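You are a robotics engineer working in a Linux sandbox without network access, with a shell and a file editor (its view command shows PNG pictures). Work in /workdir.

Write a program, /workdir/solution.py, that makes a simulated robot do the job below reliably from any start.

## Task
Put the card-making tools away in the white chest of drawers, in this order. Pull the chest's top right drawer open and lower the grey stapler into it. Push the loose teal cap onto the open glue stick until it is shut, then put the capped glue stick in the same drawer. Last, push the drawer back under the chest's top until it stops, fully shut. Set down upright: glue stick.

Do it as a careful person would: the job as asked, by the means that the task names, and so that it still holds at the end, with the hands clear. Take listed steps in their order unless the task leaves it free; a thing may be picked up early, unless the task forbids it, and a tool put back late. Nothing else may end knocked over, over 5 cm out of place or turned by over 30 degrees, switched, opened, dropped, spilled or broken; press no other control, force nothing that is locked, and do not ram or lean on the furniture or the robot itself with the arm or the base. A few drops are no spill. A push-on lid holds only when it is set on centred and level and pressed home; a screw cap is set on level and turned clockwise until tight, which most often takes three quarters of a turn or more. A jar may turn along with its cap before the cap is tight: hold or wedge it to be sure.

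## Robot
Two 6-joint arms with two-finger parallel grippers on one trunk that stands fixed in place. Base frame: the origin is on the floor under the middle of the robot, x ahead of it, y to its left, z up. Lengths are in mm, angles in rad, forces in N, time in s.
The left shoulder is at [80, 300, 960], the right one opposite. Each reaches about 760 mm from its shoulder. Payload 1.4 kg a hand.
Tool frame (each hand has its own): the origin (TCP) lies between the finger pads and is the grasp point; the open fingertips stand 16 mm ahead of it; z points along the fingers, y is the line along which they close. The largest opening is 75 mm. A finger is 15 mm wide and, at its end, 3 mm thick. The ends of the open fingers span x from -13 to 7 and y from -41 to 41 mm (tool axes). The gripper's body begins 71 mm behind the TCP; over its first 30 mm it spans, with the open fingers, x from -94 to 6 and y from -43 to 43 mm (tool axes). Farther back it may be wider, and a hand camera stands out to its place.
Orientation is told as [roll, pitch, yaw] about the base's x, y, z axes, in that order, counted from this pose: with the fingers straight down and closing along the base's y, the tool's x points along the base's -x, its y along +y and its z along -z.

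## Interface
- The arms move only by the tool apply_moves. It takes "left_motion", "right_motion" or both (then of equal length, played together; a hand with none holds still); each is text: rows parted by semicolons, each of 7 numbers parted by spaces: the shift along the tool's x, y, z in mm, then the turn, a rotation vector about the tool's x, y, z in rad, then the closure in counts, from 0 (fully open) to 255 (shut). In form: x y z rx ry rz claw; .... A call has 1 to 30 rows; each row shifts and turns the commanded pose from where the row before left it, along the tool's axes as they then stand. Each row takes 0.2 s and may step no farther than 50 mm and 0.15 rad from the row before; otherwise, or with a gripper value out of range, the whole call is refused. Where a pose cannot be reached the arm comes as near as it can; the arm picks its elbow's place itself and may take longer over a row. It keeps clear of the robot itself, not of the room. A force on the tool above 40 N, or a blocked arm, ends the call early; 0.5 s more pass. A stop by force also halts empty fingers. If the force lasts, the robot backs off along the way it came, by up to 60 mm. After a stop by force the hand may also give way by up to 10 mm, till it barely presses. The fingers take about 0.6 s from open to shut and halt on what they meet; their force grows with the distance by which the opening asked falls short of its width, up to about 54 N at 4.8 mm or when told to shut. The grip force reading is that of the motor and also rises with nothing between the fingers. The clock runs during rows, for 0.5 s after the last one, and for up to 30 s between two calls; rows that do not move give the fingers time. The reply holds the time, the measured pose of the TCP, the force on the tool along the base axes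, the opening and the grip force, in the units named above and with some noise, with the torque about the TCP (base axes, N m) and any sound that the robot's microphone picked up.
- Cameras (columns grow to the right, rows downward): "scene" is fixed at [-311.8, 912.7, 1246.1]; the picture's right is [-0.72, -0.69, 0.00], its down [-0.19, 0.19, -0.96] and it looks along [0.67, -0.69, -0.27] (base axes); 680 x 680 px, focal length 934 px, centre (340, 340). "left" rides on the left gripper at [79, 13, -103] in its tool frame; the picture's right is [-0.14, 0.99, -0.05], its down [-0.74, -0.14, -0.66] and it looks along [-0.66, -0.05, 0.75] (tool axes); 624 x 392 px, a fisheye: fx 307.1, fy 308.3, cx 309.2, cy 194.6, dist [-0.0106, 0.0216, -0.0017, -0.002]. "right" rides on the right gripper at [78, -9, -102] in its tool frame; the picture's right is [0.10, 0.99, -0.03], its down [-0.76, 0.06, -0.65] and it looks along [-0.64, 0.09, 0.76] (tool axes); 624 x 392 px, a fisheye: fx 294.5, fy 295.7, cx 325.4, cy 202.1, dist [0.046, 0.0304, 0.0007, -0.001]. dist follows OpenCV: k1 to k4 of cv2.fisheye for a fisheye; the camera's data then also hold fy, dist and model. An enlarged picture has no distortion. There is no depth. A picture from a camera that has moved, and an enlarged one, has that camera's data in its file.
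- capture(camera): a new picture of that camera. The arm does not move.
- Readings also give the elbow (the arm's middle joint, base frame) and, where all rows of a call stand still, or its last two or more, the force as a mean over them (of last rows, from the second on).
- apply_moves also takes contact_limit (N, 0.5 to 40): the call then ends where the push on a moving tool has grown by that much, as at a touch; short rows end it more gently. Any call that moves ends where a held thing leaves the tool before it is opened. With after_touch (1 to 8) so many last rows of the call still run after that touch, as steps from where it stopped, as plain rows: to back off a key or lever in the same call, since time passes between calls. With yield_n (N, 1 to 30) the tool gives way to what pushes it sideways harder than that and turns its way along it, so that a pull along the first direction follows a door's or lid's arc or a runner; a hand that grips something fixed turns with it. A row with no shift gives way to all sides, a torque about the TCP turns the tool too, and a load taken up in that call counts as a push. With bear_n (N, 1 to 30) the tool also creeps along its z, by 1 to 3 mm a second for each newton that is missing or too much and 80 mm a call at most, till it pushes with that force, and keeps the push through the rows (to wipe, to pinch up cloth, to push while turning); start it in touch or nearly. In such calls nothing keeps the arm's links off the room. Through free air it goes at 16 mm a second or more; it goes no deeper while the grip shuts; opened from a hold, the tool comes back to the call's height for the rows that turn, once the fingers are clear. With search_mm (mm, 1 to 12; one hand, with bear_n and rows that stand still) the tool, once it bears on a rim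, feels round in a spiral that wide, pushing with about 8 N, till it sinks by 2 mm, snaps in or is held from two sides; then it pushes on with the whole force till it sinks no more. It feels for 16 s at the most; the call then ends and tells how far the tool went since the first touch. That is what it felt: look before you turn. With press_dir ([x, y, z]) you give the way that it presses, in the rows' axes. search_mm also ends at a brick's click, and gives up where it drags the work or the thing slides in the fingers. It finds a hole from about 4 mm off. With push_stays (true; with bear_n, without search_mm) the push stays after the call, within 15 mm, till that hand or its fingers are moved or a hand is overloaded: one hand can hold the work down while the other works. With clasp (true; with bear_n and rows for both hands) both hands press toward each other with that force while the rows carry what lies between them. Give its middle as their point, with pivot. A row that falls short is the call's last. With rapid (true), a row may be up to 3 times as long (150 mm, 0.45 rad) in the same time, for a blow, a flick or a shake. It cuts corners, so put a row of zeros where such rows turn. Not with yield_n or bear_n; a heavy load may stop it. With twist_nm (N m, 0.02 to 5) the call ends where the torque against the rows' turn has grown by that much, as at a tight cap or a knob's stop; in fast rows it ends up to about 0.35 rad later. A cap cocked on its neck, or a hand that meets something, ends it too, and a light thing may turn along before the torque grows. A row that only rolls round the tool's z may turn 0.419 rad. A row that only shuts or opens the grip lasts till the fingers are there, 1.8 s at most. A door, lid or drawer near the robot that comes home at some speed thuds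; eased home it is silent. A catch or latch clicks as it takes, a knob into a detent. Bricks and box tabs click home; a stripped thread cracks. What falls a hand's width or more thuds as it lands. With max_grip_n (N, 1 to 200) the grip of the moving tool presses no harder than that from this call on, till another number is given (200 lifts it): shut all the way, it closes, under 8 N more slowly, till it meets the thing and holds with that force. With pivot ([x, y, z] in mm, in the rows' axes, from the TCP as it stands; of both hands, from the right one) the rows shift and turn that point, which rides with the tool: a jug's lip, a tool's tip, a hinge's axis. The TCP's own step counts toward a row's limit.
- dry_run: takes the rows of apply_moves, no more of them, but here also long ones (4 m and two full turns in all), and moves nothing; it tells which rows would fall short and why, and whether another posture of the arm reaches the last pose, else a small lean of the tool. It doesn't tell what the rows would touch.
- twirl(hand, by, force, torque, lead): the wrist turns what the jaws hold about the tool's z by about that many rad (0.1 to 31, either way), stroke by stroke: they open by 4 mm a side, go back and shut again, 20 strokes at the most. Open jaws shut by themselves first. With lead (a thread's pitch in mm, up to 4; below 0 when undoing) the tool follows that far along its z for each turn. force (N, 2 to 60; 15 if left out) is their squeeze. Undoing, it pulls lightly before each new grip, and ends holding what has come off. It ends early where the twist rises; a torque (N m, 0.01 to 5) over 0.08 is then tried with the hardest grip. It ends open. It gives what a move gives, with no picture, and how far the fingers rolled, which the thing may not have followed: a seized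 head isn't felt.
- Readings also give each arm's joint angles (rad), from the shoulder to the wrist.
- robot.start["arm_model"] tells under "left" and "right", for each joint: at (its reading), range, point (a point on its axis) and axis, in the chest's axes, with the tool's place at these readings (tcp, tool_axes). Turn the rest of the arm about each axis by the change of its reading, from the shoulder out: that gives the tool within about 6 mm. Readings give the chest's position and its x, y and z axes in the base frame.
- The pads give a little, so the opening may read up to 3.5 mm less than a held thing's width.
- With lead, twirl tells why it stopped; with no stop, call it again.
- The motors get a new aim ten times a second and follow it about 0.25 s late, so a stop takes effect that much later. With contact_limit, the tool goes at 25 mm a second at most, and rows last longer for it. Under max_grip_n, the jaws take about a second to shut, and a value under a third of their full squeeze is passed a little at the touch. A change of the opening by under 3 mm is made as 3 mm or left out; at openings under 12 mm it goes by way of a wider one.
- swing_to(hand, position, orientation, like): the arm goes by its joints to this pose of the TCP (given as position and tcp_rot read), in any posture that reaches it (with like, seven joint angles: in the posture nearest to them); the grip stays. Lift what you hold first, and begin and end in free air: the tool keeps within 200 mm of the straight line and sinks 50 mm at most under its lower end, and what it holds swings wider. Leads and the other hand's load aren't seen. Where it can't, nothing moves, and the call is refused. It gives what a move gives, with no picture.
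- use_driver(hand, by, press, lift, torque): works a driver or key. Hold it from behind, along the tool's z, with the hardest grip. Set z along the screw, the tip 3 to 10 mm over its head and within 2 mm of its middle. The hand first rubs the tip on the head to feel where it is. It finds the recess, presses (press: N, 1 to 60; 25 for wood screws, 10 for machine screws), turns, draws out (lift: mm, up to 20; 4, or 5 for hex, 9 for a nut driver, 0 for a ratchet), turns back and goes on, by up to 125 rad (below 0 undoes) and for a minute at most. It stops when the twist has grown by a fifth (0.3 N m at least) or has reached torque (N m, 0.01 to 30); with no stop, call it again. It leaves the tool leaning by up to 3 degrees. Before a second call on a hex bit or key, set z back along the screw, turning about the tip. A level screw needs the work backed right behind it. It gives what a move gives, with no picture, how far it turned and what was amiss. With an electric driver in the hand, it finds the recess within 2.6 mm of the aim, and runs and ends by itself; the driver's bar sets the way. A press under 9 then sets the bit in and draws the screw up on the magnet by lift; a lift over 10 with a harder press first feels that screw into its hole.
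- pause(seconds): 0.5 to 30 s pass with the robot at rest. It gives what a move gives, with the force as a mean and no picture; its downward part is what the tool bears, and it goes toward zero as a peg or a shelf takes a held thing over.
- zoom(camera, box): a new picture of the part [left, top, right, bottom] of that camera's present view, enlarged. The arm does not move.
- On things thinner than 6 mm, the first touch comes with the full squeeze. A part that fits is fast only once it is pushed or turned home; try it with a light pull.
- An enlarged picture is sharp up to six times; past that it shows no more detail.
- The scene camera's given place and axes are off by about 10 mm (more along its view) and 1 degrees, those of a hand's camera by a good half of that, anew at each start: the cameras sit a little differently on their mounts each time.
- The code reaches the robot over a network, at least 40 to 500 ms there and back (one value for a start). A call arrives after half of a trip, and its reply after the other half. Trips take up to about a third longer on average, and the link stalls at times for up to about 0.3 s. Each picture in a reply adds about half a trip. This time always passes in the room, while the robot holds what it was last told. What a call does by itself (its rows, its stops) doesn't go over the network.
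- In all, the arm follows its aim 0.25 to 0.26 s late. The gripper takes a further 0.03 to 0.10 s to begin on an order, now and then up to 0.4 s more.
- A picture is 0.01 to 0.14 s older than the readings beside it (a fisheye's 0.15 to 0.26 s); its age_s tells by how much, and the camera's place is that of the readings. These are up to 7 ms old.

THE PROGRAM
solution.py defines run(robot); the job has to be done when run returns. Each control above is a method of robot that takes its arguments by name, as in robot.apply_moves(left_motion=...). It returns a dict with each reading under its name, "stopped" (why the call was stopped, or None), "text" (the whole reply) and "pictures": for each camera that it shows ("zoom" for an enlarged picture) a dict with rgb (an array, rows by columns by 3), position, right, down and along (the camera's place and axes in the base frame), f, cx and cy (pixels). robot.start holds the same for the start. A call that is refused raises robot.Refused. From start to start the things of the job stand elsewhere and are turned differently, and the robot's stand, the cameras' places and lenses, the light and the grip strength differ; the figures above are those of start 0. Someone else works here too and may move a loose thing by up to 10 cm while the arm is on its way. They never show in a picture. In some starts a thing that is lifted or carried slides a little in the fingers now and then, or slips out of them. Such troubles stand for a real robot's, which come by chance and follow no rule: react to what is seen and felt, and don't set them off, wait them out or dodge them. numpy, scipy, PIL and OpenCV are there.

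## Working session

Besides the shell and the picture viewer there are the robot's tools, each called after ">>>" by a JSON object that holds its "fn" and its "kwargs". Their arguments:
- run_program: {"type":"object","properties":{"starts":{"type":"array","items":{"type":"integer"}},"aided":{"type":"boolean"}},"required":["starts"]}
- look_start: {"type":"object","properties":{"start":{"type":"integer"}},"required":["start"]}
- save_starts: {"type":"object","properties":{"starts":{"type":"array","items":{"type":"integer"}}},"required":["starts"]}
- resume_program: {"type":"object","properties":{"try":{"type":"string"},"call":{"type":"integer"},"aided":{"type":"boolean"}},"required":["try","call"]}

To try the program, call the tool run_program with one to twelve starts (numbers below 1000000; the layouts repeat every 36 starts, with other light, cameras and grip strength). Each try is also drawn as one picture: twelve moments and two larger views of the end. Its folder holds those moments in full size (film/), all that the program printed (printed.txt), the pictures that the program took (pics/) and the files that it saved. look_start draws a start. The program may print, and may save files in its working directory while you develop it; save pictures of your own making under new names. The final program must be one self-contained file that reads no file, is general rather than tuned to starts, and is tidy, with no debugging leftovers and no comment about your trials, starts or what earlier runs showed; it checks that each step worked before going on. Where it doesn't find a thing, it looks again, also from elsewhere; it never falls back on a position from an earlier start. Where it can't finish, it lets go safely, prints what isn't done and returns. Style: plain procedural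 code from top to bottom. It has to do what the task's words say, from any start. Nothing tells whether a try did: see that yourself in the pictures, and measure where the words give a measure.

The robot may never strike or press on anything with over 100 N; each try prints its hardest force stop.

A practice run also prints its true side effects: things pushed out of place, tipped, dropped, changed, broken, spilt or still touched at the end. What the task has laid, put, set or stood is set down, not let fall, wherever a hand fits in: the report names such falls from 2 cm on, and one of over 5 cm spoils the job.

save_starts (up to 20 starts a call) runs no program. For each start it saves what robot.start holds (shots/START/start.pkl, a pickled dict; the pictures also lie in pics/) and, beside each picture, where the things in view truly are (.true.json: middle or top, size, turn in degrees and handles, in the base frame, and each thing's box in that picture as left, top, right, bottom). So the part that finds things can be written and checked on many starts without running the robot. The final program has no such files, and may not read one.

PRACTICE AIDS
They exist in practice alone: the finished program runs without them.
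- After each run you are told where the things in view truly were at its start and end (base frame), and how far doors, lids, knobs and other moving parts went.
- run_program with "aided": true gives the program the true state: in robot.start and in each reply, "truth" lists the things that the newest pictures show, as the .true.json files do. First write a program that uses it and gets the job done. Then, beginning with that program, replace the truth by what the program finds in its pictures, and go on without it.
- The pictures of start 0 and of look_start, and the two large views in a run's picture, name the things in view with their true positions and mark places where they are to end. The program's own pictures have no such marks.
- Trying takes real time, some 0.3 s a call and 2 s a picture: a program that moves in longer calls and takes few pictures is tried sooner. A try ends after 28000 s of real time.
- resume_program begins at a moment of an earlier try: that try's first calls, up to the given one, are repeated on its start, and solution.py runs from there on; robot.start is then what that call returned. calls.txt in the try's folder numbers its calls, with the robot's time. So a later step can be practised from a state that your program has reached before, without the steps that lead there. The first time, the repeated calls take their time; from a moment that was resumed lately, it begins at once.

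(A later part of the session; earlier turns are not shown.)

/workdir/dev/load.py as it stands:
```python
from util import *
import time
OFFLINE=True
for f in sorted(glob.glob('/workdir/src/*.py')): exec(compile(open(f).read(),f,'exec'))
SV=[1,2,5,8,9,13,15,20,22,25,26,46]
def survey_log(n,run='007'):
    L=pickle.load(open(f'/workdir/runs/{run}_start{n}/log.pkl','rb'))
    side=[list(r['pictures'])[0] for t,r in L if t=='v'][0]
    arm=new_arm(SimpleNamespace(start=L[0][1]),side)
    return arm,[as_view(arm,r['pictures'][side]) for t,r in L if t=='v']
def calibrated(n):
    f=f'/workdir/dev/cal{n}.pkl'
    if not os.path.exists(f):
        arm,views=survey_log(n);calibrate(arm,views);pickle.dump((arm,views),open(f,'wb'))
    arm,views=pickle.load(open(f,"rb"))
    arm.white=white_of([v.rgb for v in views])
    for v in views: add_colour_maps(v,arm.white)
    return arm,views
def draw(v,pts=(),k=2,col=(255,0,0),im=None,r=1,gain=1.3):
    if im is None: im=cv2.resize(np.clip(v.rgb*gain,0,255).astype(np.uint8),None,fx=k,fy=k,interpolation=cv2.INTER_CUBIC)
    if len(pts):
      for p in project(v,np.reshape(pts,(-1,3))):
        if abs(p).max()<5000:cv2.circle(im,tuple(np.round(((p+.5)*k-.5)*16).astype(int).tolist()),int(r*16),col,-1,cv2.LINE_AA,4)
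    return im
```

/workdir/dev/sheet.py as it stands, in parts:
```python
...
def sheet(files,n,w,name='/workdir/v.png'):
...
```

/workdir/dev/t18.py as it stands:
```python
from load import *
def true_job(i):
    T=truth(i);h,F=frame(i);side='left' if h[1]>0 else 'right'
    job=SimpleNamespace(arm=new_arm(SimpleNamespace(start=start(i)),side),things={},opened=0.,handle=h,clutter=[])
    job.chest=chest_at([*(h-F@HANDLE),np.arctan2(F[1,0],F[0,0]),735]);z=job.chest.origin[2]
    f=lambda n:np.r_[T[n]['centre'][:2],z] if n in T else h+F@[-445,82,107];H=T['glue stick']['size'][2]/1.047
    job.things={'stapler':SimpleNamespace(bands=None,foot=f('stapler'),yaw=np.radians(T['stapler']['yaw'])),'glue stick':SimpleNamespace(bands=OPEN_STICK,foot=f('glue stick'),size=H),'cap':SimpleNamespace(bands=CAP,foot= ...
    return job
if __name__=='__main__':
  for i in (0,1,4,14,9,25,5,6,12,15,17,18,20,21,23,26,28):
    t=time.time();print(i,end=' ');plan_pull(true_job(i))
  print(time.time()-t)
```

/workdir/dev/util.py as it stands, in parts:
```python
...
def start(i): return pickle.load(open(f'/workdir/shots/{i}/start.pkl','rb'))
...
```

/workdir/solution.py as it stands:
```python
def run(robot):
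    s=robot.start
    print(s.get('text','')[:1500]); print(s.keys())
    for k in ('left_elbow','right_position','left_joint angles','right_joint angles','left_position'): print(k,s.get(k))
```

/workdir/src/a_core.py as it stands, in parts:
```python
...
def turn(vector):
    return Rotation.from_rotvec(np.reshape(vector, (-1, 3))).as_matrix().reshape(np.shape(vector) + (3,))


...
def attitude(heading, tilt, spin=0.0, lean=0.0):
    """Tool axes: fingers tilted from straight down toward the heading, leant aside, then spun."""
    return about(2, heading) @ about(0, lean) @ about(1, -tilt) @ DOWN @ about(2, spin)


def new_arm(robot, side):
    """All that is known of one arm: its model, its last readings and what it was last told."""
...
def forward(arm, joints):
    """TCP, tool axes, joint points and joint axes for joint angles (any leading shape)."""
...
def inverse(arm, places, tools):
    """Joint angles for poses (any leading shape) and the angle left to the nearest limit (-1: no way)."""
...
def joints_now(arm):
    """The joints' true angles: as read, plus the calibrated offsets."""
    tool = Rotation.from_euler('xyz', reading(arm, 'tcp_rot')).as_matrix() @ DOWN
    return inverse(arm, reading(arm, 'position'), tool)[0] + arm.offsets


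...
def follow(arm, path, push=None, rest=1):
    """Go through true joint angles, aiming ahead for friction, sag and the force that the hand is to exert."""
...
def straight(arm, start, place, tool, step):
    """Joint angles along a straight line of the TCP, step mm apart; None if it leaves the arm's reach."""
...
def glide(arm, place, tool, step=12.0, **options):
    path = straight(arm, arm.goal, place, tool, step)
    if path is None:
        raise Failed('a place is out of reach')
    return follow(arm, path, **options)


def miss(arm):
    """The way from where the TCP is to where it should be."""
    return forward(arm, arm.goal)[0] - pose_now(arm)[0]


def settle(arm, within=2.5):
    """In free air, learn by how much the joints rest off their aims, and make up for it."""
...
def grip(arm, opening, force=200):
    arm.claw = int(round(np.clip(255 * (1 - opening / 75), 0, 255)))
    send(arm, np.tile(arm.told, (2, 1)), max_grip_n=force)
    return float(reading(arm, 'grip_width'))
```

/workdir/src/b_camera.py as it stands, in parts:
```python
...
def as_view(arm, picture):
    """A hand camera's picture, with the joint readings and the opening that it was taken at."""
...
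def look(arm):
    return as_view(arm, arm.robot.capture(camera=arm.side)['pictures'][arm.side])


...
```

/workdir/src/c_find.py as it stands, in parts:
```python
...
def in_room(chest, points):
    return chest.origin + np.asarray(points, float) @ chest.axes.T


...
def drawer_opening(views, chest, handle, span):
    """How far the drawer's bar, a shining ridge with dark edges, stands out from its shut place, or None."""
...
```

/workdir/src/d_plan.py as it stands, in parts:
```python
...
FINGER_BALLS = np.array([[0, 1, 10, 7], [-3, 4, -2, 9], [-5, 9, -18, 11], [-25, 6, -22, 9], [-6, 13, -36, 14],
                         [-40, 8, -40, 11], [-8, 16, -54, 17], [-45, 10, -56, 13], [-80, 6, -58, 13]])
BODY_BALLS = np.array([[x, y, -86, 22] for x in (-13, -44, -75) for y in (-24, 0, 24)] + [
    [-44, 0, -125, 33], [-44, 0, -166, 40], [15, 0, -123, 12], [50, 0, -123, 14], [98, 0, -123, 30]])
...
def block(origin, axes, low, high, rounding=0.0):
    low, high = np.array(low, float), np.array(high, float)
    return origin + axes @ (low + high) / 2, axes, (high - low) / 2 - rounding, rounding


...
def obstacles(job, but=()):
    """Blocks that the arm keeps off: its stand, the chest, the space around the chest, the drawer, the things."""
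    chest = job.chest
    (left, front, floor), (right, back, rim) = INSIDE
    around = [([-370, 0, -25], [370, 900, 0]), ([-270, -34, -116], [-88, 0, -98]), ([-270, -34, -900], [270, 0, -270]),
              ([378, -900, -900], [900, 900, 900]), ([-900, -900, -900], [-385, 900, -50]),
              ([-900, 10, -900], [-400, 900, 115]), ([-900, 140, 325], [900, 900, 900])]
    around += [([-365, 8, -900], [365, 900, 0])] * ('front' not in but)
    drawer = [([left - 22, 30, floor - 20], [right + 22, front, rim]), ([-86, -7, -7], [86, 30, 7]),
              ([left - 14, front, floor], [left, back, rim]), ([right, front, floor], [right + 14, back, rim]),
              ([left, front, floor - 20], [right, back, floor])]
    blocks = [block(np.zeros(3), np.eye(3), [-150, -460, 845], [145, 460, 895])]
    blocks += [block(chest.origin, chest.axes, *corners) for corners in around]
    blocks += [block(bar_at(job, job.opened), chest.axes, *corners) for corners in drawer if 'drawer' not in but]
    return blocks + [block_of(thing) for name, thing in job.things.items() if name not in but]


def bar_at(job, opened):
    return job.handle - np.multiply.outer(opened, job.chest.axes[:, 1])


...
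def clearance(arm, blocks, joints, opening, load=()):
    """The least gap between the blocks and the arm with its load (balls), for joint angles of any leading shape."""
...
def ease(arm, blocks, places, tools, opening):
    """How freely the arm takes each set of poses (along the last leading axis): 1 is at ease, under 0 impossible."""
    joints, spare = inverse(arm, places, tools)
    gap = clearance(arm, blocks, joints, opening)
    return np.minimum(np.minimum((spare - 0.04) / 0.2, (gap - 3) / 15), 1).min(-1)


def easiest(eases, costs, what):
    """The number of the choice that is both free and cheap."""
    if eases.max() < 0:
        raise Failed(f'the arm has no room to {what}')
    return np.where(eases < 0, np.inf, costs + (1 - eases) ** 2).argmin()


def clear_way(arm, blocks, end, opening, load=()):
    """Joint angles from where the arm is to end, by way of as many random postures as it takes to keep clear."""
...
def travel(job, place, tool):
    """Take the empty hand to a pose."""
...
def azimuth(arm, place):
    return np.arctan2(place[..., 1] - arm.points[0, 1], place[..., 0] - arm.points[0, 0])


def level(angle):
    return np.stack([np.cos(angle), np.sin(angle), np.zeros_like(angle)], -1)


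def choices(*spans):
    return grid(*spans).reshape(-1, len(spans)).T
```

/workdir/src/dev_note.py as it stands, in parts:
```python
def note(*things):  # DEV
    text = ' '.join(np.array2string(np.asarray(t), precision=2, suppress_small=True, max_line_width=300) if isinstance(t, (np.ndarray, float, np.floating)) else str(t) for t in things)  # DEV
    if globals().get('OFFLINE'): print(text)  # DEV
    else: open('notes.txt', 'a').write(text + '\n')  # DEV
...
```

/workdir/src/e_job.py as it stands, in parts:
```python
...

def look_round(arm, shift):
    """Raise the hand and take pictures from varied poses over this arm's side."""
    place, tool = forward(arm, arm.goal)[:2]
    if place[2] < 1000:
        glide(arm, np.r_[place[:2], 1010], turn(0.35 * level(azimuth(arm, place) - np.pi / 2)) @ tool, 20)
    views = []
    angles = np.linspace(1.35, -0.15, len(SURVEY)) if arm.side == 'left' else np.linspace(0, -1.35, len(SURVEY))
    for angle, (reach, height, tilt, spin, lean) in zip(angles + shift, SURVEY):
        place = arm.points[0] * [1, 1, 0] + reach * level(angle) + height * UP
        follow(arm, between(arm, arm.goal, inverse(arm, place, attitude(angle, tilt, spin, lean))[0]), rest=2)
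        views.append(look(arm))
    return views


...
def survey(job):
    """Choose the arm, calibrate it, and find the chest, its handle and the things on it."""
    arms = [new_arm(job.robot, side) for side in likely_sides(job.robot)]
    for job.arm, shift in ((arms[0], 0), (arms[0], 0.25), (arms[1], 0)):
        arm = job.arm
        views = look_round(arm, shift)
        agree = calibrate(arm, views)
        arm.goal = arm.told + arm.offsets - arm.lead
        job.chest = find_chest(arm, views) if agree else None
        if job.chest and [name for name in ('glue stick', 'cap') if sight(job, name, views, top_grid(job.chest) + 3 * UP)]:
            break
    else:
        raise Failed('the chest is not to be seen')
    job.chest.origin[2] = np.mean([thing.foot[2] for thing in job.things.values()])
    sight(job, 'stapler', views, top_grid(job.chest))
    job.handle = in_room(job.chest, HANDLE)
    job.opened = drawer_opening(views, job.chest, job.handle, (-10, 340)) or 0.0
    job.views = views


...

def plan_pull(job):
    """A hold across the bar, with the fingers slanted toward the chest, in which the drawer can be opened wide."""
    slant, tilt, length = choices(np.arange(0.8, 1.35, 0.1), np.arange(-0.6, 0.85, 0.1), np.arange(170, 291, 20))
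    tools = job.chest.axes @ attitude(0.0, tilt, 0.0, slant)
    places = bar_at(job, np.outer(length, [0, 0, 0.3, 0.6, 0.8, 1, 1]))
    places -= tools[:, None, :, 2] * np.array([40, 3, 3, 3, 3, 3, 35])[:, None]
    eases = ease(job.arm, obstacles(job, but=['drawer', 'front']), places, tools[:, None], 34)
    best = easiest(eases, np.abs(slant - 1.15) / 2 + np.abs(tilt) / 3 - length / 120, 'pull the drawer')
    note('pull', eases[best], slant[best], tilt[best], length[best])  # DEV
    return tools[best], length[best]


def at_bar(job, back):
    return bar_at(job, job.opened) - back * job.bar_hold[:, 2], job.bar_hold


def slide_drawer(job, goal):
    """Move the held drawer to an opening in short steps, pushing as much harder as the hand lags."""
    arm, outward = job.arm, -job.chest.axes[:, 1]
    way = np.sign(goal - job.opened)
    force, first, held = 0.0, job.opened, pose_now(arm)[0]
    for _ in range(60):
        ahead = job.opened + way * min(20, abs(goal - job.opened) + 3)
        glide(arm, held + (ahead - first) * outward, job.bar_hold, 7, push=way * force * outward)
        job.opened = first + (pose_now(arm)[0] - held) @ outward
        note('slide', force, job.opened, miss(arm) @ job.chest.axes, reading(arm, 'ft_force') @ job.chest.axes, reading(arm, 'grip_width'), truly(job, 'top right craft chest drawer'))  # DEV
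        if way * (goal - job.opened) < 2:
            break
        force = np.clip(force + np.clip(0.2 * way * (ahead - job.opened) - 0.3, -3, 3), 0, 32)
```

```bash
cd /workdir; python - <<'E'
p='src/e_job.py';s=open(p).read()
s=s.replace('''def look_round(arm, shift):
    """Raise the hand and take pictures from varied poses over this arm's side."""
    place, tool = forward(arm, arm.goal)[:2]
    if place[2] < 1000:
        glide(arm, np.r_[place[:2], 1010], turn(0.35 * level(azimuth(arm, place) - np.pi / 2)) @ tool, 20)
    views = []
''','''def raise_hand(arm):
    place, tool = forward(arm, arm.goal)[:2]
    if place[2] < 1000:
        glide(arm, np.r_[place[:2], 1030], turn(0.45 * level(azimuth(arm, place) - np.pi / 2)) @ tool, 20)


def look_round(arm, shift):
    """Take pictures from varied poses over this arm's side."""
    views = []
''')
s=s.replace('''    for job.arm, shift in ((arms[0], 0), (arms[0], 0.25), (arms[1], 0)):
''','''    for arm in arms:
        raise_hand(arm)
    for (job.arm, job.idle_arm), shift in ((arms, 0), (arms, 0.25), (arms[::-1], 0)):
''')
open(p,'w').write(s)
p='src/d_plan.py';s=open(p).read()
s=s.replace('''[145, 460, 895])]
''','''[145, 460, 895]),
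              block(*forward(job.idle_arm, job.idle_arm.goal)[:2], [-140, -90, -260], [150, 90, 60], 60)]
''')
open(p,'w').write(s)
p='dev/t18.py';s=open(p).read()
s=s.replace("    return job\n","""    job.idle_arm=new_arm(SimpleNamespace(start=start(i)),'left' if side=='right' else 'right')
    for a in (job.arm,job.idle_arm):
        p,R=forward(a,a.goal)[:2]
        if p[2]<1000:
            path=straight(a,a.goal,np.r_[p[:2],1030],turn(0.45 * level(azimuth(a, p) - np.pi / 2))@R,20)
            if path is None:print('NO RAISE',i,a.side)
            else:a.goal=path[-1]
    return job
""")
open(p,'w').write(s)
E
cat > dev/t19.py <<'E'
from t18 import *
j=true_job(14);a=j.arm;b=j.idle_arm
def balls(arm,q,op):
    f=FINGER_BALLS+[0,op/2,0,0];B=np.vstack([f,f*[1,-1,1,1],BODY_BALLS]);p,R,pts,_=forward(arm,q)
    return np.vstack([np.c_[p+B[:,:3]@R.T,B[:,3]],np.c_[np.linspace(pts[2],pts[3],6),[45]*6],np.r_[pts[4],45]])
A=balls(a,np.array([1.129, 1.487, 0.73, 0.757, 2.662, 0.091]),34);B=balls(b,b.at,75)
D=np.linalg.norm(A[:,None,:3]-B[:,:3],axis=2)-A[:,None,3]-B[:,3];print(D.min(),np.unravel_index(D.argmin(),D.shape),len(A))
for i in ALL:
    j=true_job(i);t=time.time();print(i,end=' ');j.bar_hold,L=plan_pull(j);a=j.arm
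    try:
        p1=clear_way(a,obstacles(j),inverse(a,*at_bar(j,40))[0],34);j.opened=L;home=a.goal;a.goal=inverse(a,*at_bar(j,35))[0]
        az=azimuth(a,j.chest.origin);home=inverse(a,a.points[0]*[1,1,0]+300*level(az)+980*UP,attitude(az,.2))[0]
        p2=clear_way(a,obstacles(j),home,34);print('   ',len(p1),len(p2),clearance(a,obstacles(j),p2,34).round()[:25:3],round(time.time()-t,1))
    except Failed as e:print('   ',e)
E
cd dev; python t19.py
```

```text
25.95230591615197 (np.int64(38), np.int64(0)) 39
0 pull 0.91 0.9 0.4 230.
    there is no clear way for the arm
1 pull 0.71 0.8 0.5 290.
    there is no clear way for the arm
2 pull 0.89 1.1 0.5 290.
    there is no clear way for the arm
39 pull 1. 1.1 -0. 290.
    43 32 [ 21.  45.  50.  54.  63.  81. 104. 118. 111.] 0.7
4 pull 1. 1.1 0.4 290.
    28 32 [24. 14. 17. 25. 46. 76. 64. 72. 66.] 1.6
5 pull 0.7 1.2 -0.3 250.
    there is no clear way for the arm
6 pull 0.7 1.2 -0.1 210.
    there is no clear way for the arm
7 pull 1. 0.8 0.4 290.
    there is no clear way for the arm
8 pull 1. 1. 0.4 290.
    there is no clear way for the arm
9 pull 1. 1.1 -0. 290.
    47 31 [ 22.  36.  44.  32.  32.  49.  65.  79. 110.] 0.7
10 pull 0.91 0.9 0.4 250.
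    there is no clear way for the arm
11 pull 1. 1.1 -0. 290.
    34 31 [ 22.  35.  42.  31.  33.  53.  69.  80. 109.] 0.5
12 pull 0.64 1.2 -0.2 270.
    there is no clear way for the arm
13 pull 0.92 0.9 0.4 270.
    there is no clear way for the arm
14 pull 1. 1.1 0.5 290.
    36 36 [ 12.  21.  23.  21.  25.  52.  92. 114.  90.] 1.5
15 pull 0.59 1.2 -0.3 270.
    there is no clear way for the arm
16 pull 0.71 1.1 0.4 290.
    there is no clear way for the arm
17 pull 0.92 1.3 -0.3 190.
    there is no clear way for the arm
18 pull 0.87 1.2 -0.2 270.
    there is no clear way for the arm
19 pull 1. 1.2 0.2 290.
    there is no clear way for the arm
20 pull 0.67 1.2 -0.2 290.
    there is no clear way for the arm
21 pull 1. 1.3 -0.2 290.
    there is no clear way for the arm
22 pull 0.8 0.9 0.4 250.
    there is no clear way for the arm
23 pull 0.86 1.3 -0.2 230.
    there is no clear way for the arm
24 pull 1. 0.9 0.5 290.
    there is no clear way for the arm
25 pull 1. 1.1 -0. 290.
    26 32 [ 20.  45.  45.  46.  59.  80. 105. 121. 114.] 0.6
26 pull 0.89 1.3 -0.2 250.
    there is no clear way for the arm
27 pull 1. 1.1 -0. 290.
    47 31 [ 21.  36.  44.  32.  32.  49.  64.  79. 111.] 0.7
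28 pull 0.97 1.3 -0.2 270.
    there is no clear way for the arm
29 pull 1. 1.1 -0. 290.
    31 31 [ 23.  35.  40.  31.  40.  66.  90.  97. 116.] 0.6
30 pull 1. 1.1 0.3 270.
    there is no clear way for the arm
31 pull 1. 1.1 -0. 290.
    26 32 [ 20.  43.  37.  38.  52.  71.  96. 118. 110.] 0.5
32 pull 1. 1.1 0.1 290.
    there is no clear way for the arm
33 pull 1. 1. 0.4 290.
    there is no clear way for the arm
34 pull 1. 1.1 0.2 290.
    there is no clear way for the arm
35 pull 0.92 1.1 0.3 270.
    there is no clear way for the arm
```

```bash
cd /workdir; cat > dev/t19.py <<'E'
from t18 import *
for i in (0,1,7,5,17,19,21):
    j=true_job(i);t=time.time();print(i,end=' ');j.bar_hold,L=plan_pull(j);a=j.arm
    try:
        q=inverse(a,*at_bar(j,40))[0];print(q)
        p1=clear_way(a,obstacles(j),q,34);j.opened=L;home=a.goal;a.goal=inverse(a,*at_bar(j,35))[0];print(a.goal,forward(a,a.goal)[0],forward(a,a.goal)[2][3:5].round().tolist(),[round(clearance(a,[b],a.goal,34)) for b in obstacles(j)])
        az=azimuth(a,j.chest.origin);home=inverse(a,a.points[0]*[1,1,0]+300*level(az)+980*UP,attitude(az,.2))[0]
        p2=clear_way(a,obstacles(j),home,34);print('   ',len(p1),len(p2),clearance(a,obstacles(j),p2,34).round()[:25:3],round(time.time()-t,1))
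    except Failed as e:print('   ',e)
print(a.limits)
E
cd dev; python t19.py
```

```text
0 pull 0.91 0.9 0.4 230.
[ 0.62  0.79  2.15 -0.5   2.29 -0.62]
[1.21 0.91 1.74 0.42 2.53 0.21] [311.28   3.42 753.04] [[199.0, -71.0, 933.0], [215.0, -113.0, 862.0]] [17, 38, 261, 302, 291, 149, 382, 502, 437, 264, 30, 14, 106, 162, 89, 338, 443, 444]
    there is no clear way for the arm
1 pull 0.71 0.8 0.5 290.
[ 0.56  0.83  2.02 -0.47  2.14 -0.62]
[1.24 1.01 1.51 0.44 2.47 0.21] [315.08 -60.99 746.4 ] [[201.0, -111.0, 936.0], [217.0, -160.0, 870.0]] [20, 14, 317, 337, 336, 160, 372, 481, 456, 320, 26, 14, 88, 166, 89, 437, 477, 467]
    there is no clear way for the arm
7 pull 1. 0.8 0.4 290.
[ 0.55  0.86  1.87 -0.32  2.1  -0.7 ]
[1.23 0.93 1.63 0.37 2.43 0.09] [312.24 -46.66 754.46] [[198.0, -92.0, 946.0], [216.0, -143.0, 881.0]] [18, 29, 317, 353, 337, 149, 383, 515, 488, 321, 27, 15, 99, 156, 90, 432, 403, 482]
    there is no clear way for the arm
5 pull 0.7 1.2 -0.3 250.
[-1.66  1.08  1.95 -0.8   0.6   1.11]
[-2.31  0.96  2.15  0.44  0.39 -0.32] [  29.28 -553.2   748.12] [[-146.0, -524.0, 869.0], [-151.0, -529.0, 785.0]] [13, 689, 290, 370, 305, 17, 487, 652, 547, 293, 39, 13, 169, 103, 84, 435, 588, 562]
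    there is no clear way for the arm
17 pull 0.92 1.3 -0.3 190.
[-1.63  1.09  2.18 -1.11  0.48  1.12]
[-2.18  1.01  2.16  0.48  0.3  -0.44] [  73.5  -547.35  750.94] [[-111.0, -543.0, 855.0], [-111.0, -542.0, 771.0]] [25, 679, 234, 333, 252, 17, 487, 628, 492, 235, 41, 13, 170, 107, 82, 302, 467, 524]
    there is no clear way for the arm
19 pull 1. 1.2 0.2 290.
[ 0.57  1.12  1.74 -0.58  2.57 -0.86]
[1.22 1.42 0.93 1.25 2.73 0.57] [330.77 -17.7  742.43] [[233.0, -166.0, 871.0], [234.0, -168.0, 787.0]] [19, 27, 330, 390, 341, 118, 407, 565, 553, 333, 39, 14, 150, 159, 85, 424, 485, 528]
    there is no clear way for the arm
21 pull 1. 1.3 -0.2 290.
[-1.44  1.16  1.96 -1.11  0.67  1.27]
[-2.25  1.04  2.1   0.61  0.33 -0.58] [  56.12 -543.85  747.18] [[-133.0, -541.0, 849.0], [-127.0, -533.0, 766.0]] [26, 682, 333, 399, 339, 28, 469, 671, 597, 336, 42, 14, 168, 119, 83, 386, 461, 583]
    there is no clear way for the arm
[[-2.58 -1.54  0.03 -1.54  0.03 -2.06]
 [ 3.02  2.06  3.05  1.54  3.11  2.06]]
```

```bash
cd /workdir; python - <<'E'
p='src/e_job.py';s=open(p).read()
s=s.replace('''def raise_hand(arm):
    place, tool = forward(arm, arm.goal)[:2]
    if place[2] < 1000:
        glide(arm, np.r_[place[:2], 1030], turn(0.45 * level(azimuth(arm, place) - np.pi / 2)) @ tool, 20)
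''','''def raise_hand(arm, height, tilt):
    place = forward(arm, arm.goal)[0]
    if place[2] < height - 15:
        glide(arm, np.r_[place[:2], height], attitude(azimuth(arm, place), tilt), 20)
''')
s=s.replace('''    """Take pictures from varied poses over this arm's side."""
''','''    """Take pictures from varied poses over this arm's side."""
    raise_hand(arm, 1015, 0.4)
''')
s=s.replace('''    for arm in arms:
        raise_hand(arm)
''','')
s=s.replace('''    job.views = views
''','''    raise_hand(job.idle_arm, 1140, 0.9)
    job.views = views  # DEV
''')
open(p,'w').write(s)
p='src/d_plan.py';s=open(p).read()
s=s.replace("[-140, -90, -260], [150, 90, 60], 60)","[-125, -75, -260], [150, 75, 45], 50)")
open(p,'w').write(s)
p='dev/t18.py';s=open(p).read()
s=s.replace("for a in (job.arm,job.idle_arm):","for a,z,t in ((job.arm,1015,.4),(job.idle_arm,1140,.9)):").replace("p[2]<1000","p[2]<z-15").replace("np.r_[p[:2],1030],turn(0.45 * level(azimuth(a, p) - np.pi / 2))@R","np.r_[p[:2],z],attitude(azimuth(a,p),t)")
open(p,'w').write(s)
E
cat > dev/t19.py <<'E'
from t18 import *
for i in ALL:
    job=j=true_job(i);t=time.time();print(i,end=' ')
    for length in (180,210,240,270):
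        slant, tilt, off = choices(np.arange(0.6, 1.35, 0.1), np.arange(-0.6, 0.95, 0.1), [-35,0,35])
        tools = job.chest.axes @ attitude(0.0, tilt, 0.0, slant)
        places = bar_at(job, length*np.array([0, 0, 0.3, 0.6, 1, 1,1,1]))+off[:,None,None]*job.chest.axes[:,0]
        places = places-tools[:, None, :, 2] * np.array([40, 3, 3, 3, 3, 35,35,35])[:, None]+np.outer([0,0,0,0,0,0,60,120],UP)
        e=ease(job.arm, obstacles(job, but=['drawer', 'front']), places, tools[:, None], 34)
        b=(np.abs(slant-1)*.1+abs(tilt)*.1+abs(off)/1000-e).argmin();print('| %.2f s%.1f t%4.1f o%3d'%(e[b],slant[b],tilt[b],off[b]),end=' ')
    print()
E
cd dev; python t19.py
```

```text
0 | 1.00 s1.0 t 0.1 o  0 | 1.00 s0.8 t 0.1 o  0 | 1.00 s0.6 t 0.2 o 35 | 0.52 s0.6 t 0.7 o 35 
1 | 1.00 s1.0 t 0.2 o  0 | 1.00 s0.9 t 0.2 o  0 | 1.00 s1.0 t 0.4 o  0 | 1.00 s0.7 t 0.5 o  0 
2 | 1.00 s1.0 t 0.2 o  0 | 1.00 s1.0 t 0.2 o  0 | 1.00 s1.0 t 0.3 o  0 | 1.00 s1.0 t 0.5 o  0 
39 | 1.00 s1.0 t-0.0 o  0 | 1.00 s1.0 t-0.0 o  0 | 1.00 s1.0 t-0.0 o  0 | 1.00 s1.0 t-0.0 o  0 
4 | 1.00 s1.0 t 0.2 o  0 | 1.00 s1.0 t 0.3 o  0 | 1.00 s1.0 t 0.3 o  0 | 1.00 s0.9 t 0.3 o  0 
5 | 0.99 s0.6 t-0.2 o  0 | 0.45 s0.6 t-0.1 o 35 | -0.64 s0.6 t-0.2 o 35 | -1.65 s0.6 t-0.3 o 35 
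6 | 0.93 s0.6 t-0.1 o 35 | -0.13 s0.6 t-0.1 o 35 | -0.94 s0.6 t-0.2 o 35 | -1.68 s0.6 t-0.3 o 35 
7 | 1.00 s1.0 t 0.1 o  0 | 1.00 s1.0 t 0.1 o  0 | 1.00 s1.0 t 0.2 o  0 | 1.00 s0.7 t 0.3 o  0 
8 | 1.00 s1.0 t 0.1 o  0 | 1.00 s1.0 t 0.1 o  0 | 1.00 s1.0 t 0.2 o  0 | 1.00 s1.0 t 0.3 o  0 
9 | 1.00 s1.0 t-0.0 o  0 | 1.00 s1.0 t-0.0 o  0 | 1.00 s1.0 t-0.0 o  0 | 1.00 s1.0 t-0.0 o  0 
10 | 1.00 s0.9 t 0.1 o  0 | 1.00 s1.0 t 0.3 o  0 | 1.00 s0.8 t 0.4 o  0 | 1.00 s0.6 t 0.7 o 35 
11 | 1.00 s1.0 t-0.0 o  0 | 1.00 s1.0 t-0.0 o  0 | 1.00 s1.0 t-0.0 o  0 | 1.00 s1.0 t-0.0 o  0 
12 | 0.99 s0.6 t-0.1 o 35 | 0.06 s0.6 t-0.6 o-35 | -0.75 s0.6 t-0.2 o 35 | -1.41 s0.6 t-0.5 o  0 
13 | 1.00 s1.0 t 0.2 o  0 | 1.00 s1.0 t 0.3 o  0 | 1.00 s1.0 t 0.4 o  0 | 1.00 s0.7 t 0.6 o  0 
14 | 1.00 s1.0 t 0.3 o  0 | 1.00 s1.0 t 0.3 o  0 | 1.00 s0.9 t 0.3 o  0 | 1.00 s1.0 t 0.4 o  0 
15 | 0.95 s0.6 t 0.2 o  0 | -0.14 s0.6 t-0.4 o  0 | -1.19 s0.6 t-0.2 o 35 | -1.76 s0.6 t-0.3 o 35 
16 | 1.00 s1.0 t 0.1 o  0 | 1.00 s0.9 t 0.1 o  0 | 1.00 s0.9 t 0.2 o  0 | 1.00 s1.0 t 0.4 o  0 
17 | -0.91 s0.6 t-0.2 o 35 | -1.62 s0.6 t-0.3 o 35 | -1.92 s1.0 t-0.3 o  0 | -1.92 s1.0 t-0.3 o 35 
18 | 0.99 s0.7 t-0.3 o  0 | 0.69 s0.6 t-0.1 o 35 | -0.25 s0.6 t-0.4 o  0 | -1.25 s0.6 t-0.5 o  0 
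19 | 1.00 s1.0 t-0.0 o  0 | 1.00 s0.9 t-0.0 o  0 | 1.00 s1.0 t 0.1 o  0 | 1.00 s0.9 t 0.1 o  0 
20 | 0.99 s0.8 t-0.1 o 35 | 0.79 s0.6 t-0.1 o 35 | -0.28 s0.6 t-0.4 o  0 | -1.18 s0.6 t-0.2 o 35 
21 | 1.00 s0.7 t-0.2 o  0 | 0.98 s0.6 t-0.3 o  0 | 0.26 s0.6 t-0.6 o-35 | -0.42 s0.6 t-0.2 o 35 
22 | 1.00 s1.0 t 0.2 o  0 | 1.00 s1.0 t 0.3 o  0 | 1.00 s0.7 t 0.3 o  0 | 1.00 s0.6 t 0.7 o 35 
23 | 0.99 s0.6 t-0.1 o 35 | 0.05 s0.6 t-0.6 o-35 | -1.09 s0.6 t-0.2 o 35 | -1.88 s1.0 t-0.4 o  0 
24 | 1.00 s1.0 t 0.1 o  0 | 1.00 s1.0 t 0.2 o  0 | 1.00 s0.9 t 0.3 o  0 | 1.00 s0.9 t 0.5 o  0 
25 | 1.00 s1.0 t-0.0 o  0 | 1.00 s1.0 t-0.0 o  0 | 1.00 s1.0 t-0.0 o  0 | 1.00 s1.0 t-0.0 o  0 
26 | 1.00 s0.7 t-0.0 o  0 | 1.00 s0.7 t-0.0 o 35 | 0.87 s0.6 t-0.1 o 35 | -0.37 s0.6 t-0.2 o 35 
27 | 1.00 s1.0 t-0.0 o  0 | 1.00 s1.0 t-0.0 o  0 | 1.00 s1.0 t-0.0 o  0 | 1.00 s1.0 t-0.0 o  0 
28 | 1.00 s0.7 t-0.2 o  0 | 1.00 s0.6 t-0.0 o 35 | 0.24 s0.6 t-0.6 o-35 | -0.65 s0.6 t-0.2 o 35 
29 | 1.00 s1.0 t-0.0 o  0 | 1.00 s1.0 t-0.0 o  0 | 1.00 s1.0 t-0.0 o  0 | 1.00 s0.9 t-0.0 o  0 
30 | 1.00 s1.0 t-0.0 o  0 | 1.00 s1.0 t 0.1 o  0 | 1.00 s0.9 t 0.1 o  0 | 1.00 s0.8 t 0.2 o  0 
31 | 1.00 s1.0 t-0.0 o  0 | 1.00 s1.0 t-0.0 o  0 | 1.00 s1.0 t-0.0 o  0 | 1.00 s1.0 t-0.0 o  0 
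32 | 1.00 s1.0 t-0.0 o  0 | 1.00 s1.0 t-0.0 o  0 | 1.00 s0.9 t 0.1 o  0 | 1.00 s1.0 t 0.3 o  0 
33 | 1.00 s1.0 t 0.3 o  0 | 1.00 s1.0 t 0.4 o  0 | 1.00 s1.0 t 0.4 o  0 | 1.00 s0.9 t 0.5 o  0 
34 | 1.00 s1.0 t 0.1 o  0 | 1.00 s1.0 t 0.1 o  0 | 1.00 s1.0 t 0.2 o  0 | 1.00 s1.0 t 0.2 o  0 
35 | 1.00 s0.9 t-0.0 o  0 | 1.00 s1.0 t 0.1 o  0 | 1.00 s0.9 t 0.1 o  0 | 1.00 s0.8 t 0.2 o  0 
```

```bash
cd /workdir; python - <<'E'
p='src/e_job.py';s=open(p).read()
a=s.index('def plan_pull(')
s=s[:a]+'''def plan_pull(job):
    """Choose a hold across the bar, slanted toward the chest, and how far the drawer can be opened with it."""
    slant, tilt, aside, length = choices(np.arange(0.6, 1.25, 0.1), np.arange(-0.4, 0.75, 0.1), [0, 35], np.arange(140, 241, 20))
    tools = job.chest.axes @ attitude(0.0, tilt, 0.0, slant)
    places = bar_at(job, np.outer(length, [0, 0, 0.5, 1, 1, 1, 1])) + aside[:, None, None] * job.chest.axes[:, 0]
    places += np.outer([0, 0, 0, 0, 0, 60, 120], UP) - tools[:, None, :, 2] * np.array([35, 3, 3, 3, 35, 35, 35])[:, None]
    eases = ease(job.arm, obstacles(job, but=['drawer', 'front']), places, tools[:, None], 34)
    best = easiest(eases, np.abs(slant - 1.1) / 3 + np.abs(tilt) / 3 + aside / 300 - length / 100, 'pull the drawer')
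    note('pull', eases[best], slant[best], tilt[best], aside[best], length[best])  # DEV
    job.bar_hold, job.bar_aside = tools[best], aside[best] * job.chest.axes[:, 0]
    return length[best]


def at_bar(job, back, up=0):
    return bar_at(job, job.opened) + job.bar_aside - back * job.bar_hold[:, 2] + up * UP, job.bar_hold


'''+s[s.index('def slide_drawer'):]
open(p,'w').write(s)
E
cat > dev/e8.py <<'E'


import pickle
def run(robot):
    job=SimpleNamespace(robot=robot,things={});survey(job);arm=job.arm;log=[];vs=[];T={}
    length=plan_pull(job)
    grip(arm,34);travel(job,*at_bar(job,35));log.append(look(arm))
    glide(arm,*at_bar(job,3),8);settle(arm);log.append(look(arm));note(grip(arm,0),miss(arm))
    slide_drawer(job,length);follow(arm,[joints_now(arm)]*4,push=np.zeros(3));grip(arm,34);glide(arm,*at_bar(job,35));glide(arm,*at_bar(job,35,120));log.append(look(arm));grip(arm,75)
    for x,y,z,h,t in ((200,-90,110,0,0.1),(240,-60,130,.5,0.2),(150,-120,110,.9,0.1),(260,-90,60,0,0),(130,-80,60,0,-.2),(200,-90,0,0,0)):
        try:
            travel(job,in_room(job.chest,[x,y,z]),attitude(job.chest.yaw+h,t));r=robot.capture(camera=arm.side);vs.append(as_view(arm,r['pictures'][arm.side]))
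            T.update({t['name']:t for t in r['truth']})
        except Failed as e:note(e)
    drawer_opening(vs,job.chest,job.handle,(-10,340))
    arm.robot=job.robot=job.idle_arm.robot=None;pickle.dump((job,log,vs,T),open('log.pkl','wb'))
E
cat src/*.py dev/e8.py > solution.py; cd dev; python - <<'E'
from t18 import *
for i in ALL:
    j=true_job(i);t=time.time();print(i,end=' ');L=plan_pull(j);a=j.arm
    try:
        p1=clear_way(a,obstacles(j),inverse(a,*at_bar(j,35))[0],34);j.opened=L;home=a.goal;a.goal=inverse(a,*at_bar(j,35,120))[0]
        az=azimuth(a,j.chest.origin);home=inverse(a,a.points[0]*[1,1,0]+300*level(az)+980*UP,attitude(az,.2))[0]
        p2=clear_way(a,obstacles(j),home,34)
    except Failed as e:print('   ',e)
print(time.time()-t)
E
```

```text
0 pull 0.95 0.6 0.1 0. 240.
1 pull 1. 1.1 0.4 0. 240.
2 pull 1. 1.1 0.3 0. 240.
    there is no clear way for the arm
39 pull 1. 1.1 -0. 0. 240.
4 pull 1. 1.1 0.3 0. 240.
5 pull 0.98 0.6 -0.1 35. 200.
6 pull 0.81 0.6 -0.3 0. 180.
7 pull 1. 1. 0.2 0. 240.
8 pull 1. 1.1 0.2 0. 240.
9 pull 1. 1.1 -0. 0. 240.
10 pull 0.94 0.9 0.4 0. 240.
11 pull 1. 1.1 -0. 0. 240.
12 pull 0.99 0.6 -0.1 35. 180.
13 pull 0.92 1.1 0.4 0. 240.
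14 pull 1. 1.1 0.4 0. 240.
15 pull 0.95 0.6 0.2 0. 180.
16 pull 1. 1.1 0.3 0. 240.
17 pull 0.35 0.6 -0.1 35. 140.
18 pull 0.81 0.6 -0.3 0. 200.
19 pull 0.98 1.1 0.1 0. 240.
20 pull 0.88 0.6 -0.3 0. 200.
21 pull 0.99 0.6 -0.1 35. 220.
22 pull 1. 0.6 0.2 0. 240.
23 pull 0.83 0.6 -0.3 0. 180.
24 pull 1. 1.1 0.4 0. 240.
25 pull 1. 1.1 -0. 0. 240.
26 pull 0.87 0.6 -0.1 35. 240.
27 pull 1. 1.1 -0. 0. 240.
28 pull 0.99 0.6 -0.1 35. 220.
29 pull 1. 1.1 -0. 0. 240.
30 pull 1. 1.1 0.2 0. 240.
31 pull 1. 1.1 -0. 0. 240.
32 pull 1. 1.1 0.2 0. 240.
33 pull 1. 1.1 0.4 0. 240.
34 pull 1. 1.1 0.2 0. 240.
35 pull 1. 1.1 0.2 0. 240.
0.5321896076202393
```

>>> {"fn": "run_program", "kwargs": {"starts": [50,53,58], "aided": true}}

```text
start 50: the program crashed; ended at 98 s after 54 calls; force stops 0; side effects: none; picture: runs/013_start50/film.png
truly, at the start (base frame, mm): top right craft chest drawer middle [742.0, 277.0, 709.0], slid to 0.0 (shut 0.0, open 333.0); stapler middle [527.0, 391.0, 848.0], turned 82.0 degrees; glue stick middle [401.0, 418.0, 878.0], turned -16.0 degrees; glue stick cap middle [335.0, 503.0, 850.0], turned -51.0 degrees; stapler arm middle [527.0, 392.0, 873.0], turned to -0.0 degrees (shut 0.0, open 9.0); dye pump middle [198.0, 668.0, 926.0], slid to -0.0 (shut 0.0, open 13.0); walnut dye bottle middle [210.0, 673.0, 833.0], turned -69.0 degrees; paper offcut middle [58.0, 485.0, 772.0], its own corners [[22.0, 436.0, 772.0], [111.0, 516.0, 772.0], [94.0, 535.0, 772.0], [6.0, 454.0, 772.0]], 100% lying open; top left craft chest drawer middle [475.0, 515.0, 709.0], slid to 0.0 (shut 0.0, open 333.0); card blank middle [48.0, 609.0, 772.0], its own corners [[-26.0, 612.0, 772.0], [69.0, 538.0, 772.0], [121.0, 605.0, 772.0], [26.0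, 679.0, 772.0]], 100% lying open; tea jug middle [276.0, 775.0, 822.0], turned 71.0 degrees
truly, at the end (base frame, mm): top right craft chest drawer middle [586.0, 101.0, 709.0], slid to 235.5 (shut 0.0, open 333.0); stapler middle [527.0, 391.0, 848.0], turned 82.0 degrees; glue stick middle [401.0, 418.0, 878.0], turned -16.0 degrees; brick folder flap middle [563.0, 76.0, 678.0], turned to -0.0 degrees (shut 0.0, open 178.0); brick embossing folder middle [563.0, 76.0, 676.0], turned -42.0 degrees; wave folder flap middle [663.0, 188.0, 678.0], turned to -0.0 degrees (shut 0.0, open 178.0); wave embossing folder middle [663.0, 188.0, 676.0], turned -39.0 degrees
truly, parts that move: top right craft chest drawer slides from 0 (shut) to 333 (open) mm: 0 at the start, 0 to 235.5 on the way, 235.5 at the end; stapler arm turns from 0 (shut) to 9 (open) degrees: -0 at the start, -0 to -0 on the way, -0 at the end; dye pump slides from 0 (shut) to 13 (open) mm: -0 at the start, -0 to -0 on the way, -0 at the end; top left craft chest drawer slides from 0 (shut) to 333 (open) mm: 0 at the start, 0 to 0 on the way, 0 at the end; swirl folder flap turns from 0 (shut) to 178 (open) degrees: 0.2 at the start, 0.2 to 0.2 on the way, 0.2 at the end; hole punch lever turns from 0 (shut) to 16 (open) degrees: -0 at the start, -0 to -0 on the way, -0 at the end; second right craft chest drawer slides from 0 (shut) to 333 (open) mm: 0 at the start, 0 to 0 on the way, 0 at the end; third right craft chest drawer slides from 0 (shut) to 333 (open) mm: 0 at the start, 0 to 0 on the way, 0 at the end
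Traceback (most recent call last):
  File "solution.py", line 941, in run
    drawer_opening(vs,job.chest,job.handle,(-10,340))
    ~~~~~~~~~~~~~~^^^^^^^^^^^^^^^^^^^^^^^^^^^^^^^^^^^
  File "solution.py", line 675, in drawer_opening
    ridge = np.nan_to_num(agreed(ridges, 0.3, least=min(len(views), 2)))
                          ~~~~~~^^^^^^^^^^^^^^^^^^^^^^^^^^^^^^^^^^^^^^^
  File "solution.py", line 486, in agreed
    value = np.take_along_axis(layers, np.round(share * np.maximum(count - 1, 0)).astype(int)[None], 0)[0]
            ~~~~~~~~~~~~~~~~~~^^^^^^^^^^^^^^^^^^^^^^^^^^^^^^^^^^^^^^^^^^^^^^^^^^^^^^^^^^^^^^^^^^^^^^^^^
IndexError: index 0 is out of bounds for axis 0 with size 0

start 53: the program ran to its end; ended at 126 s after 60 calls; force stops 0; side effects: the hand isn't clear of chest drawer8; picture: runs/013_start53/film.png
truly, at the start (base frame, mm): top right craft chest drawer middle [369.0, -825.0, 726.0], slid to 0.0 (shut 0.0, open 333.0); stapler middle [440.0, -626.0, 865.0], turned 124.0 degrees; glue stick middle [565.0, -558.0, 894.0], turned -57.0 degrees; stapler arm middle [439.0, -625.0, 890.0], turned to -0.0 degrees (shut 0.0, open 9.0); dish cloth middle [398.0, -857.0, 849.0], its own corners [[388.0, -635.0, 850.0], [185.0, -859.0, 850.0], [406.0, -1068.0, 850.0], [609.0, -844.0, 851.0]], 100% lying open
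truly, at the end (base frame, mm): top right craft chest drawer middle [274.0, -731.0, 726.0], slid to 133.9 (shut 0.0, open 333.0); stapler middle [440.0, -626.0, 865.0], turned 124.0 degrees; top right craft chest drawer inside top [314.0, -770.0, 692.0], turned -135.0 degrees; glue stick middle [565.0, -558.0, 894.0], turned -57.0 degrees; brick folder flap middle [250.0, -707.0, 695.0], turned to -0.0 degrees (shut 0.0, open 178.0); brick embossing folder middle [250.0, -707.0, 693.0], turned -135.0 degrees; stapler arm middle [439.0, -625.0, 890.0], turned to -0.0 degrees (shut 0.0, open 9.0); wave folder flap middle [357.0, -813.0, 695.0], turned to -0.0 degrees (shut 0.0, open 178.0); wave embossing folder middle [357.0, -813.0, 693.0], turned -132.0 degrees; dish cloth middle [398.0, -857.0, 849.0], its own corners [[388.0, -635.0, 850.0], [185.0, -859.0, 850.0], [406.0, -1068.0, 850.0], [609.0, -844.0, 851.0]], 100% lying open; second right craft chest drawer middle [369.0, -825.0, 553.0], slid to 0.0 (shut 0.0, open 333.0)
truly, parts that move: top right craft chest drawer slides from 0 (shut) to 333 (open) mm: 0 at the start, 0 to 133.9 on the way, 133.9 at the end; stapler arm turns from 0 (shut) to 9 (open) degrees: -0 at the start, -0 to -0 on the way, -0 at the end; second right craft chest drawer slides from 0 (shut) to 333 (open) mm: 0 at the start, 0 to 0 on the way, 0 at the end; third right craft chest drawer slides from 0 (shut) to 333 (open) mm: 0 at the start, 0 to 0 on the way, 0 at the end; top left craft chest drawer slides from 0 (shut) to 333 (open) mm: 0 at the start, 0 to 0 on the way, 0 at the end; brick folder flap turns from 0 (shut) to 178 (open) degrees: -0 at the start, -0 to -0 on the way, -0 at the end; wave folder flap turns from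 0 (shut) to 178 (open) degrees: -0 at the start, -0 to -0 on the way, -0 at the end; hole punch lever turns from 0 (shut) to 16 (open) degrees: -0 at the start, -0 to -0 on the way, -0 at the end

start 58: the program ran to its end; ended at 103 s after 57 calls; force stops 0; side effects: none; picture: runs/013_start58/film.png
truly, at the start (base frame, mm): top right craft chest drawer middle [648.0, 276.0, 711.0], slid to 0.0 (shut 0.0, open 333.0); stapler middle [380.0, 396.0, 850.0], turned -18.0 degrees; glue stick middle [453.0, 485.0, 876.0], turned 109.0 degrees; stapler arm middle [381.0, 396.0, 875.0], turned to -0.0 degrees (shut 0.0, open 9.0); glue stick cap middle [250.0, 515.0, 850.0], turned -55.0 degrees; dish cloth middle [680.0, 305.0, 834.0], its own corners [[458.0, 294.0, 835.0], [682.0, 91.0, 835.0], [891.0, 313.0, 834.0], [666.0, 515.0, 836.0]], 100% lying open; top left craft chest drawer middle [394.0, 527.0, 711.0], slid to 0.0 (shut 0.0, open 333.0); hole punch lever middle [615.0, 547.0, 890.0], turned to -0.0 degrees (shut 0.0, open 16.0); hole punch middle [623.0, 554.0, 852.0], turned -45.0 degrees; second left craft chest drawer middle [394.0, 527.0, 538.0], slid to 0.0 (shut 0.0, open 333.0); second right craft chest drawer middle [648.0, 276.0, 538.0], slid to 0.0 (shut 0.0, open 333.0)
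truly, at the end (base frame, mm): top right craft chest drawer middle [485.0, 111.0, 711.0], slid to 231.9 (shut 0.0, open 333.0); stapler middle [380.0, 396.0, 850.0], turned -18.0 degrees; top right craft chest drawer inside top [524.0, 151.0, 677.0], turned -45.0 degrees; glue stick middle [453.0, 485.0, 876.0], turned 109.0 degrees; brick folder flap middle [461.0, 87.0, 680.0], turned to -0.0 degrees (shut 0.0, open 178.0); brick embossing folder middle [461.0, 87.0, 678.0], turned -45.0 degrees; wave folder flap middle [567.0, 193.0, 680.0], turned to -0.0 degrees (shut 0.0, open 178.0); wave embossing folder middle [567.0, 193.0, 678.0], turned -42.0 degrees; dish cloth middle [680.0, 305.0, 834.0], its own corners [[458.0, 294.0, 835.0], [682.0, 91.0, 835.0], [891.0, 313.0, 834.0], [666.0, 515.0, 836.0]], 100% lying open; stapler arm middle [381.0, 396.0, 875.0], turned to -0.0 degrees (shut 0.0, open 9.0); second right craft chest drawer middle [648.0, 276.0, 538.0], slid to 0.0 (shut 0.0, open 333.0)
truly, parts that move: top right craft chest drawer slides from 0 (shut) to 333 (open) mm: 0 at the start, 0 to 231.9 on the way, 231.9 at the end; stapler arm turns from 0 (shut) to 9 (open) degrees: -0 at the start, -0 to -0 on the way, -0 at the end; top left craft chest drawer slides from 0 (shut) to 333 (open) mm: 0 at the start, 0 to 0 on the way, 0 at the end; hole punch lever turns from 0 (shut) to 16 (open) degrees: -0 at the start, -0 to -0 on the way, -0 at the end; second left craft chest drawer slides from 0 (shut) to 333 (open) mm: 0 at the start, 0 to 0 on the way, 0 at the end; second right craft chest drawer slides from 0 (shut) to 333 (open) mm: 0 at the start, 0 to 0 on the way, 0 at the end; dye pump slides from 0 (shut) to 13 (open) mm: -0 at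 the start, -0 to -0 on the way, -0 at the end; third right craft chest drawer slides from 0 (shut) to 333 (open) mm: 0 at the start, 0 to 0 on the way, 0 at the end
```

```bash
cd /workdir; for n in 50 53 58; do grep -v ^slide runs/013_start$n/notes.txt | tail -n +6| cut -c1-160; done; cd dev; python - <<'E'
from load import *
ims=[]
for n in (53,58):
    job,log,vs,T=pickle.load(open(f'/workdir/runs/013_start{n}/log.pkl','rb'))
    for k in T:
        if n==53 and ('folder' in k or 'inside' in k):print({a:b for a,b in T[k].items() if a!='box'})
    print(len(vs),job.opened)
    ims+=[draw(v,k=1) for v in log[-1:]+vs]
sheet(ims,3,624)
E
```

```text
bar -1. 0.19 -0.
pull 1. 1.1 0.3 0. 240.
12. [ 1.43 -0.17  1.79]
a place is out of reach
a place is out of reach
a place is out of reach
a place is out of reach
a place is out of reach
a place is out of reach
bar 0.5 0.36 0.
pull 0.82 0.6 -0.1 35. 140.
11.6 [ 0.59  2.71 -1.78]
bar 138. 0.37 0.05
bar 1.5 0.15 -0.
pull 0.91 0.6 0.2 0. 240.
11.7 [-1.76  1.37 -2.15]
a place is out of reach
a place is out of reach
a place is out of reach
a place is out of reach
bar 223.5 0.01 0.01
{'name': 'brick folder flap', 'centre': [250.0, -707.0, 695.0], 'handles': [[212.0, -669.0, 695.0]], 'moves': 'turns', 'axis': [0.7, 0.71, 0.0], 'pivot': [289.0, -745.0, 694.0], 'now': -0.0, 'shut_open': [0.0, 178.0]}
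{'name': 'brick embossing folder', 'centre': [250.0, -707.0, 693.0], 'size': [146.0, 108.0, 1.0], 'yaw': -135.0, 'tilt': 0, 'foot_top_z': [692.0, 694.0]}
{'name': 'top right craft chest drawer inside', 'top': [314.0, -770.0, 692.0], 'size': [269.0, 344.0], 'yaw': -135.0}
{'name': 'wave folder flap', 'centre': [357.0, -813.0, 695.0], 'handles': [[316.0, -777.0, 695.0]], 'moves': 'turns', 'axis': [0.67, 0.75, 0.0], 'pivot': [397.0, -849.0, 694.0], 'now': -0.0, 'shut_open': [0.0, 178.0]}
{'name': 'wave embossing folder', 'centre': [357.0, -813.0, 693.0], 'size': [146.0, 108.0, 1.0], 'yaw': -132.0, 'tilt': 0, 'foot_top_z': [692.0, 694.0]}
6 138.90473975573647
2 240.6072371229662
```

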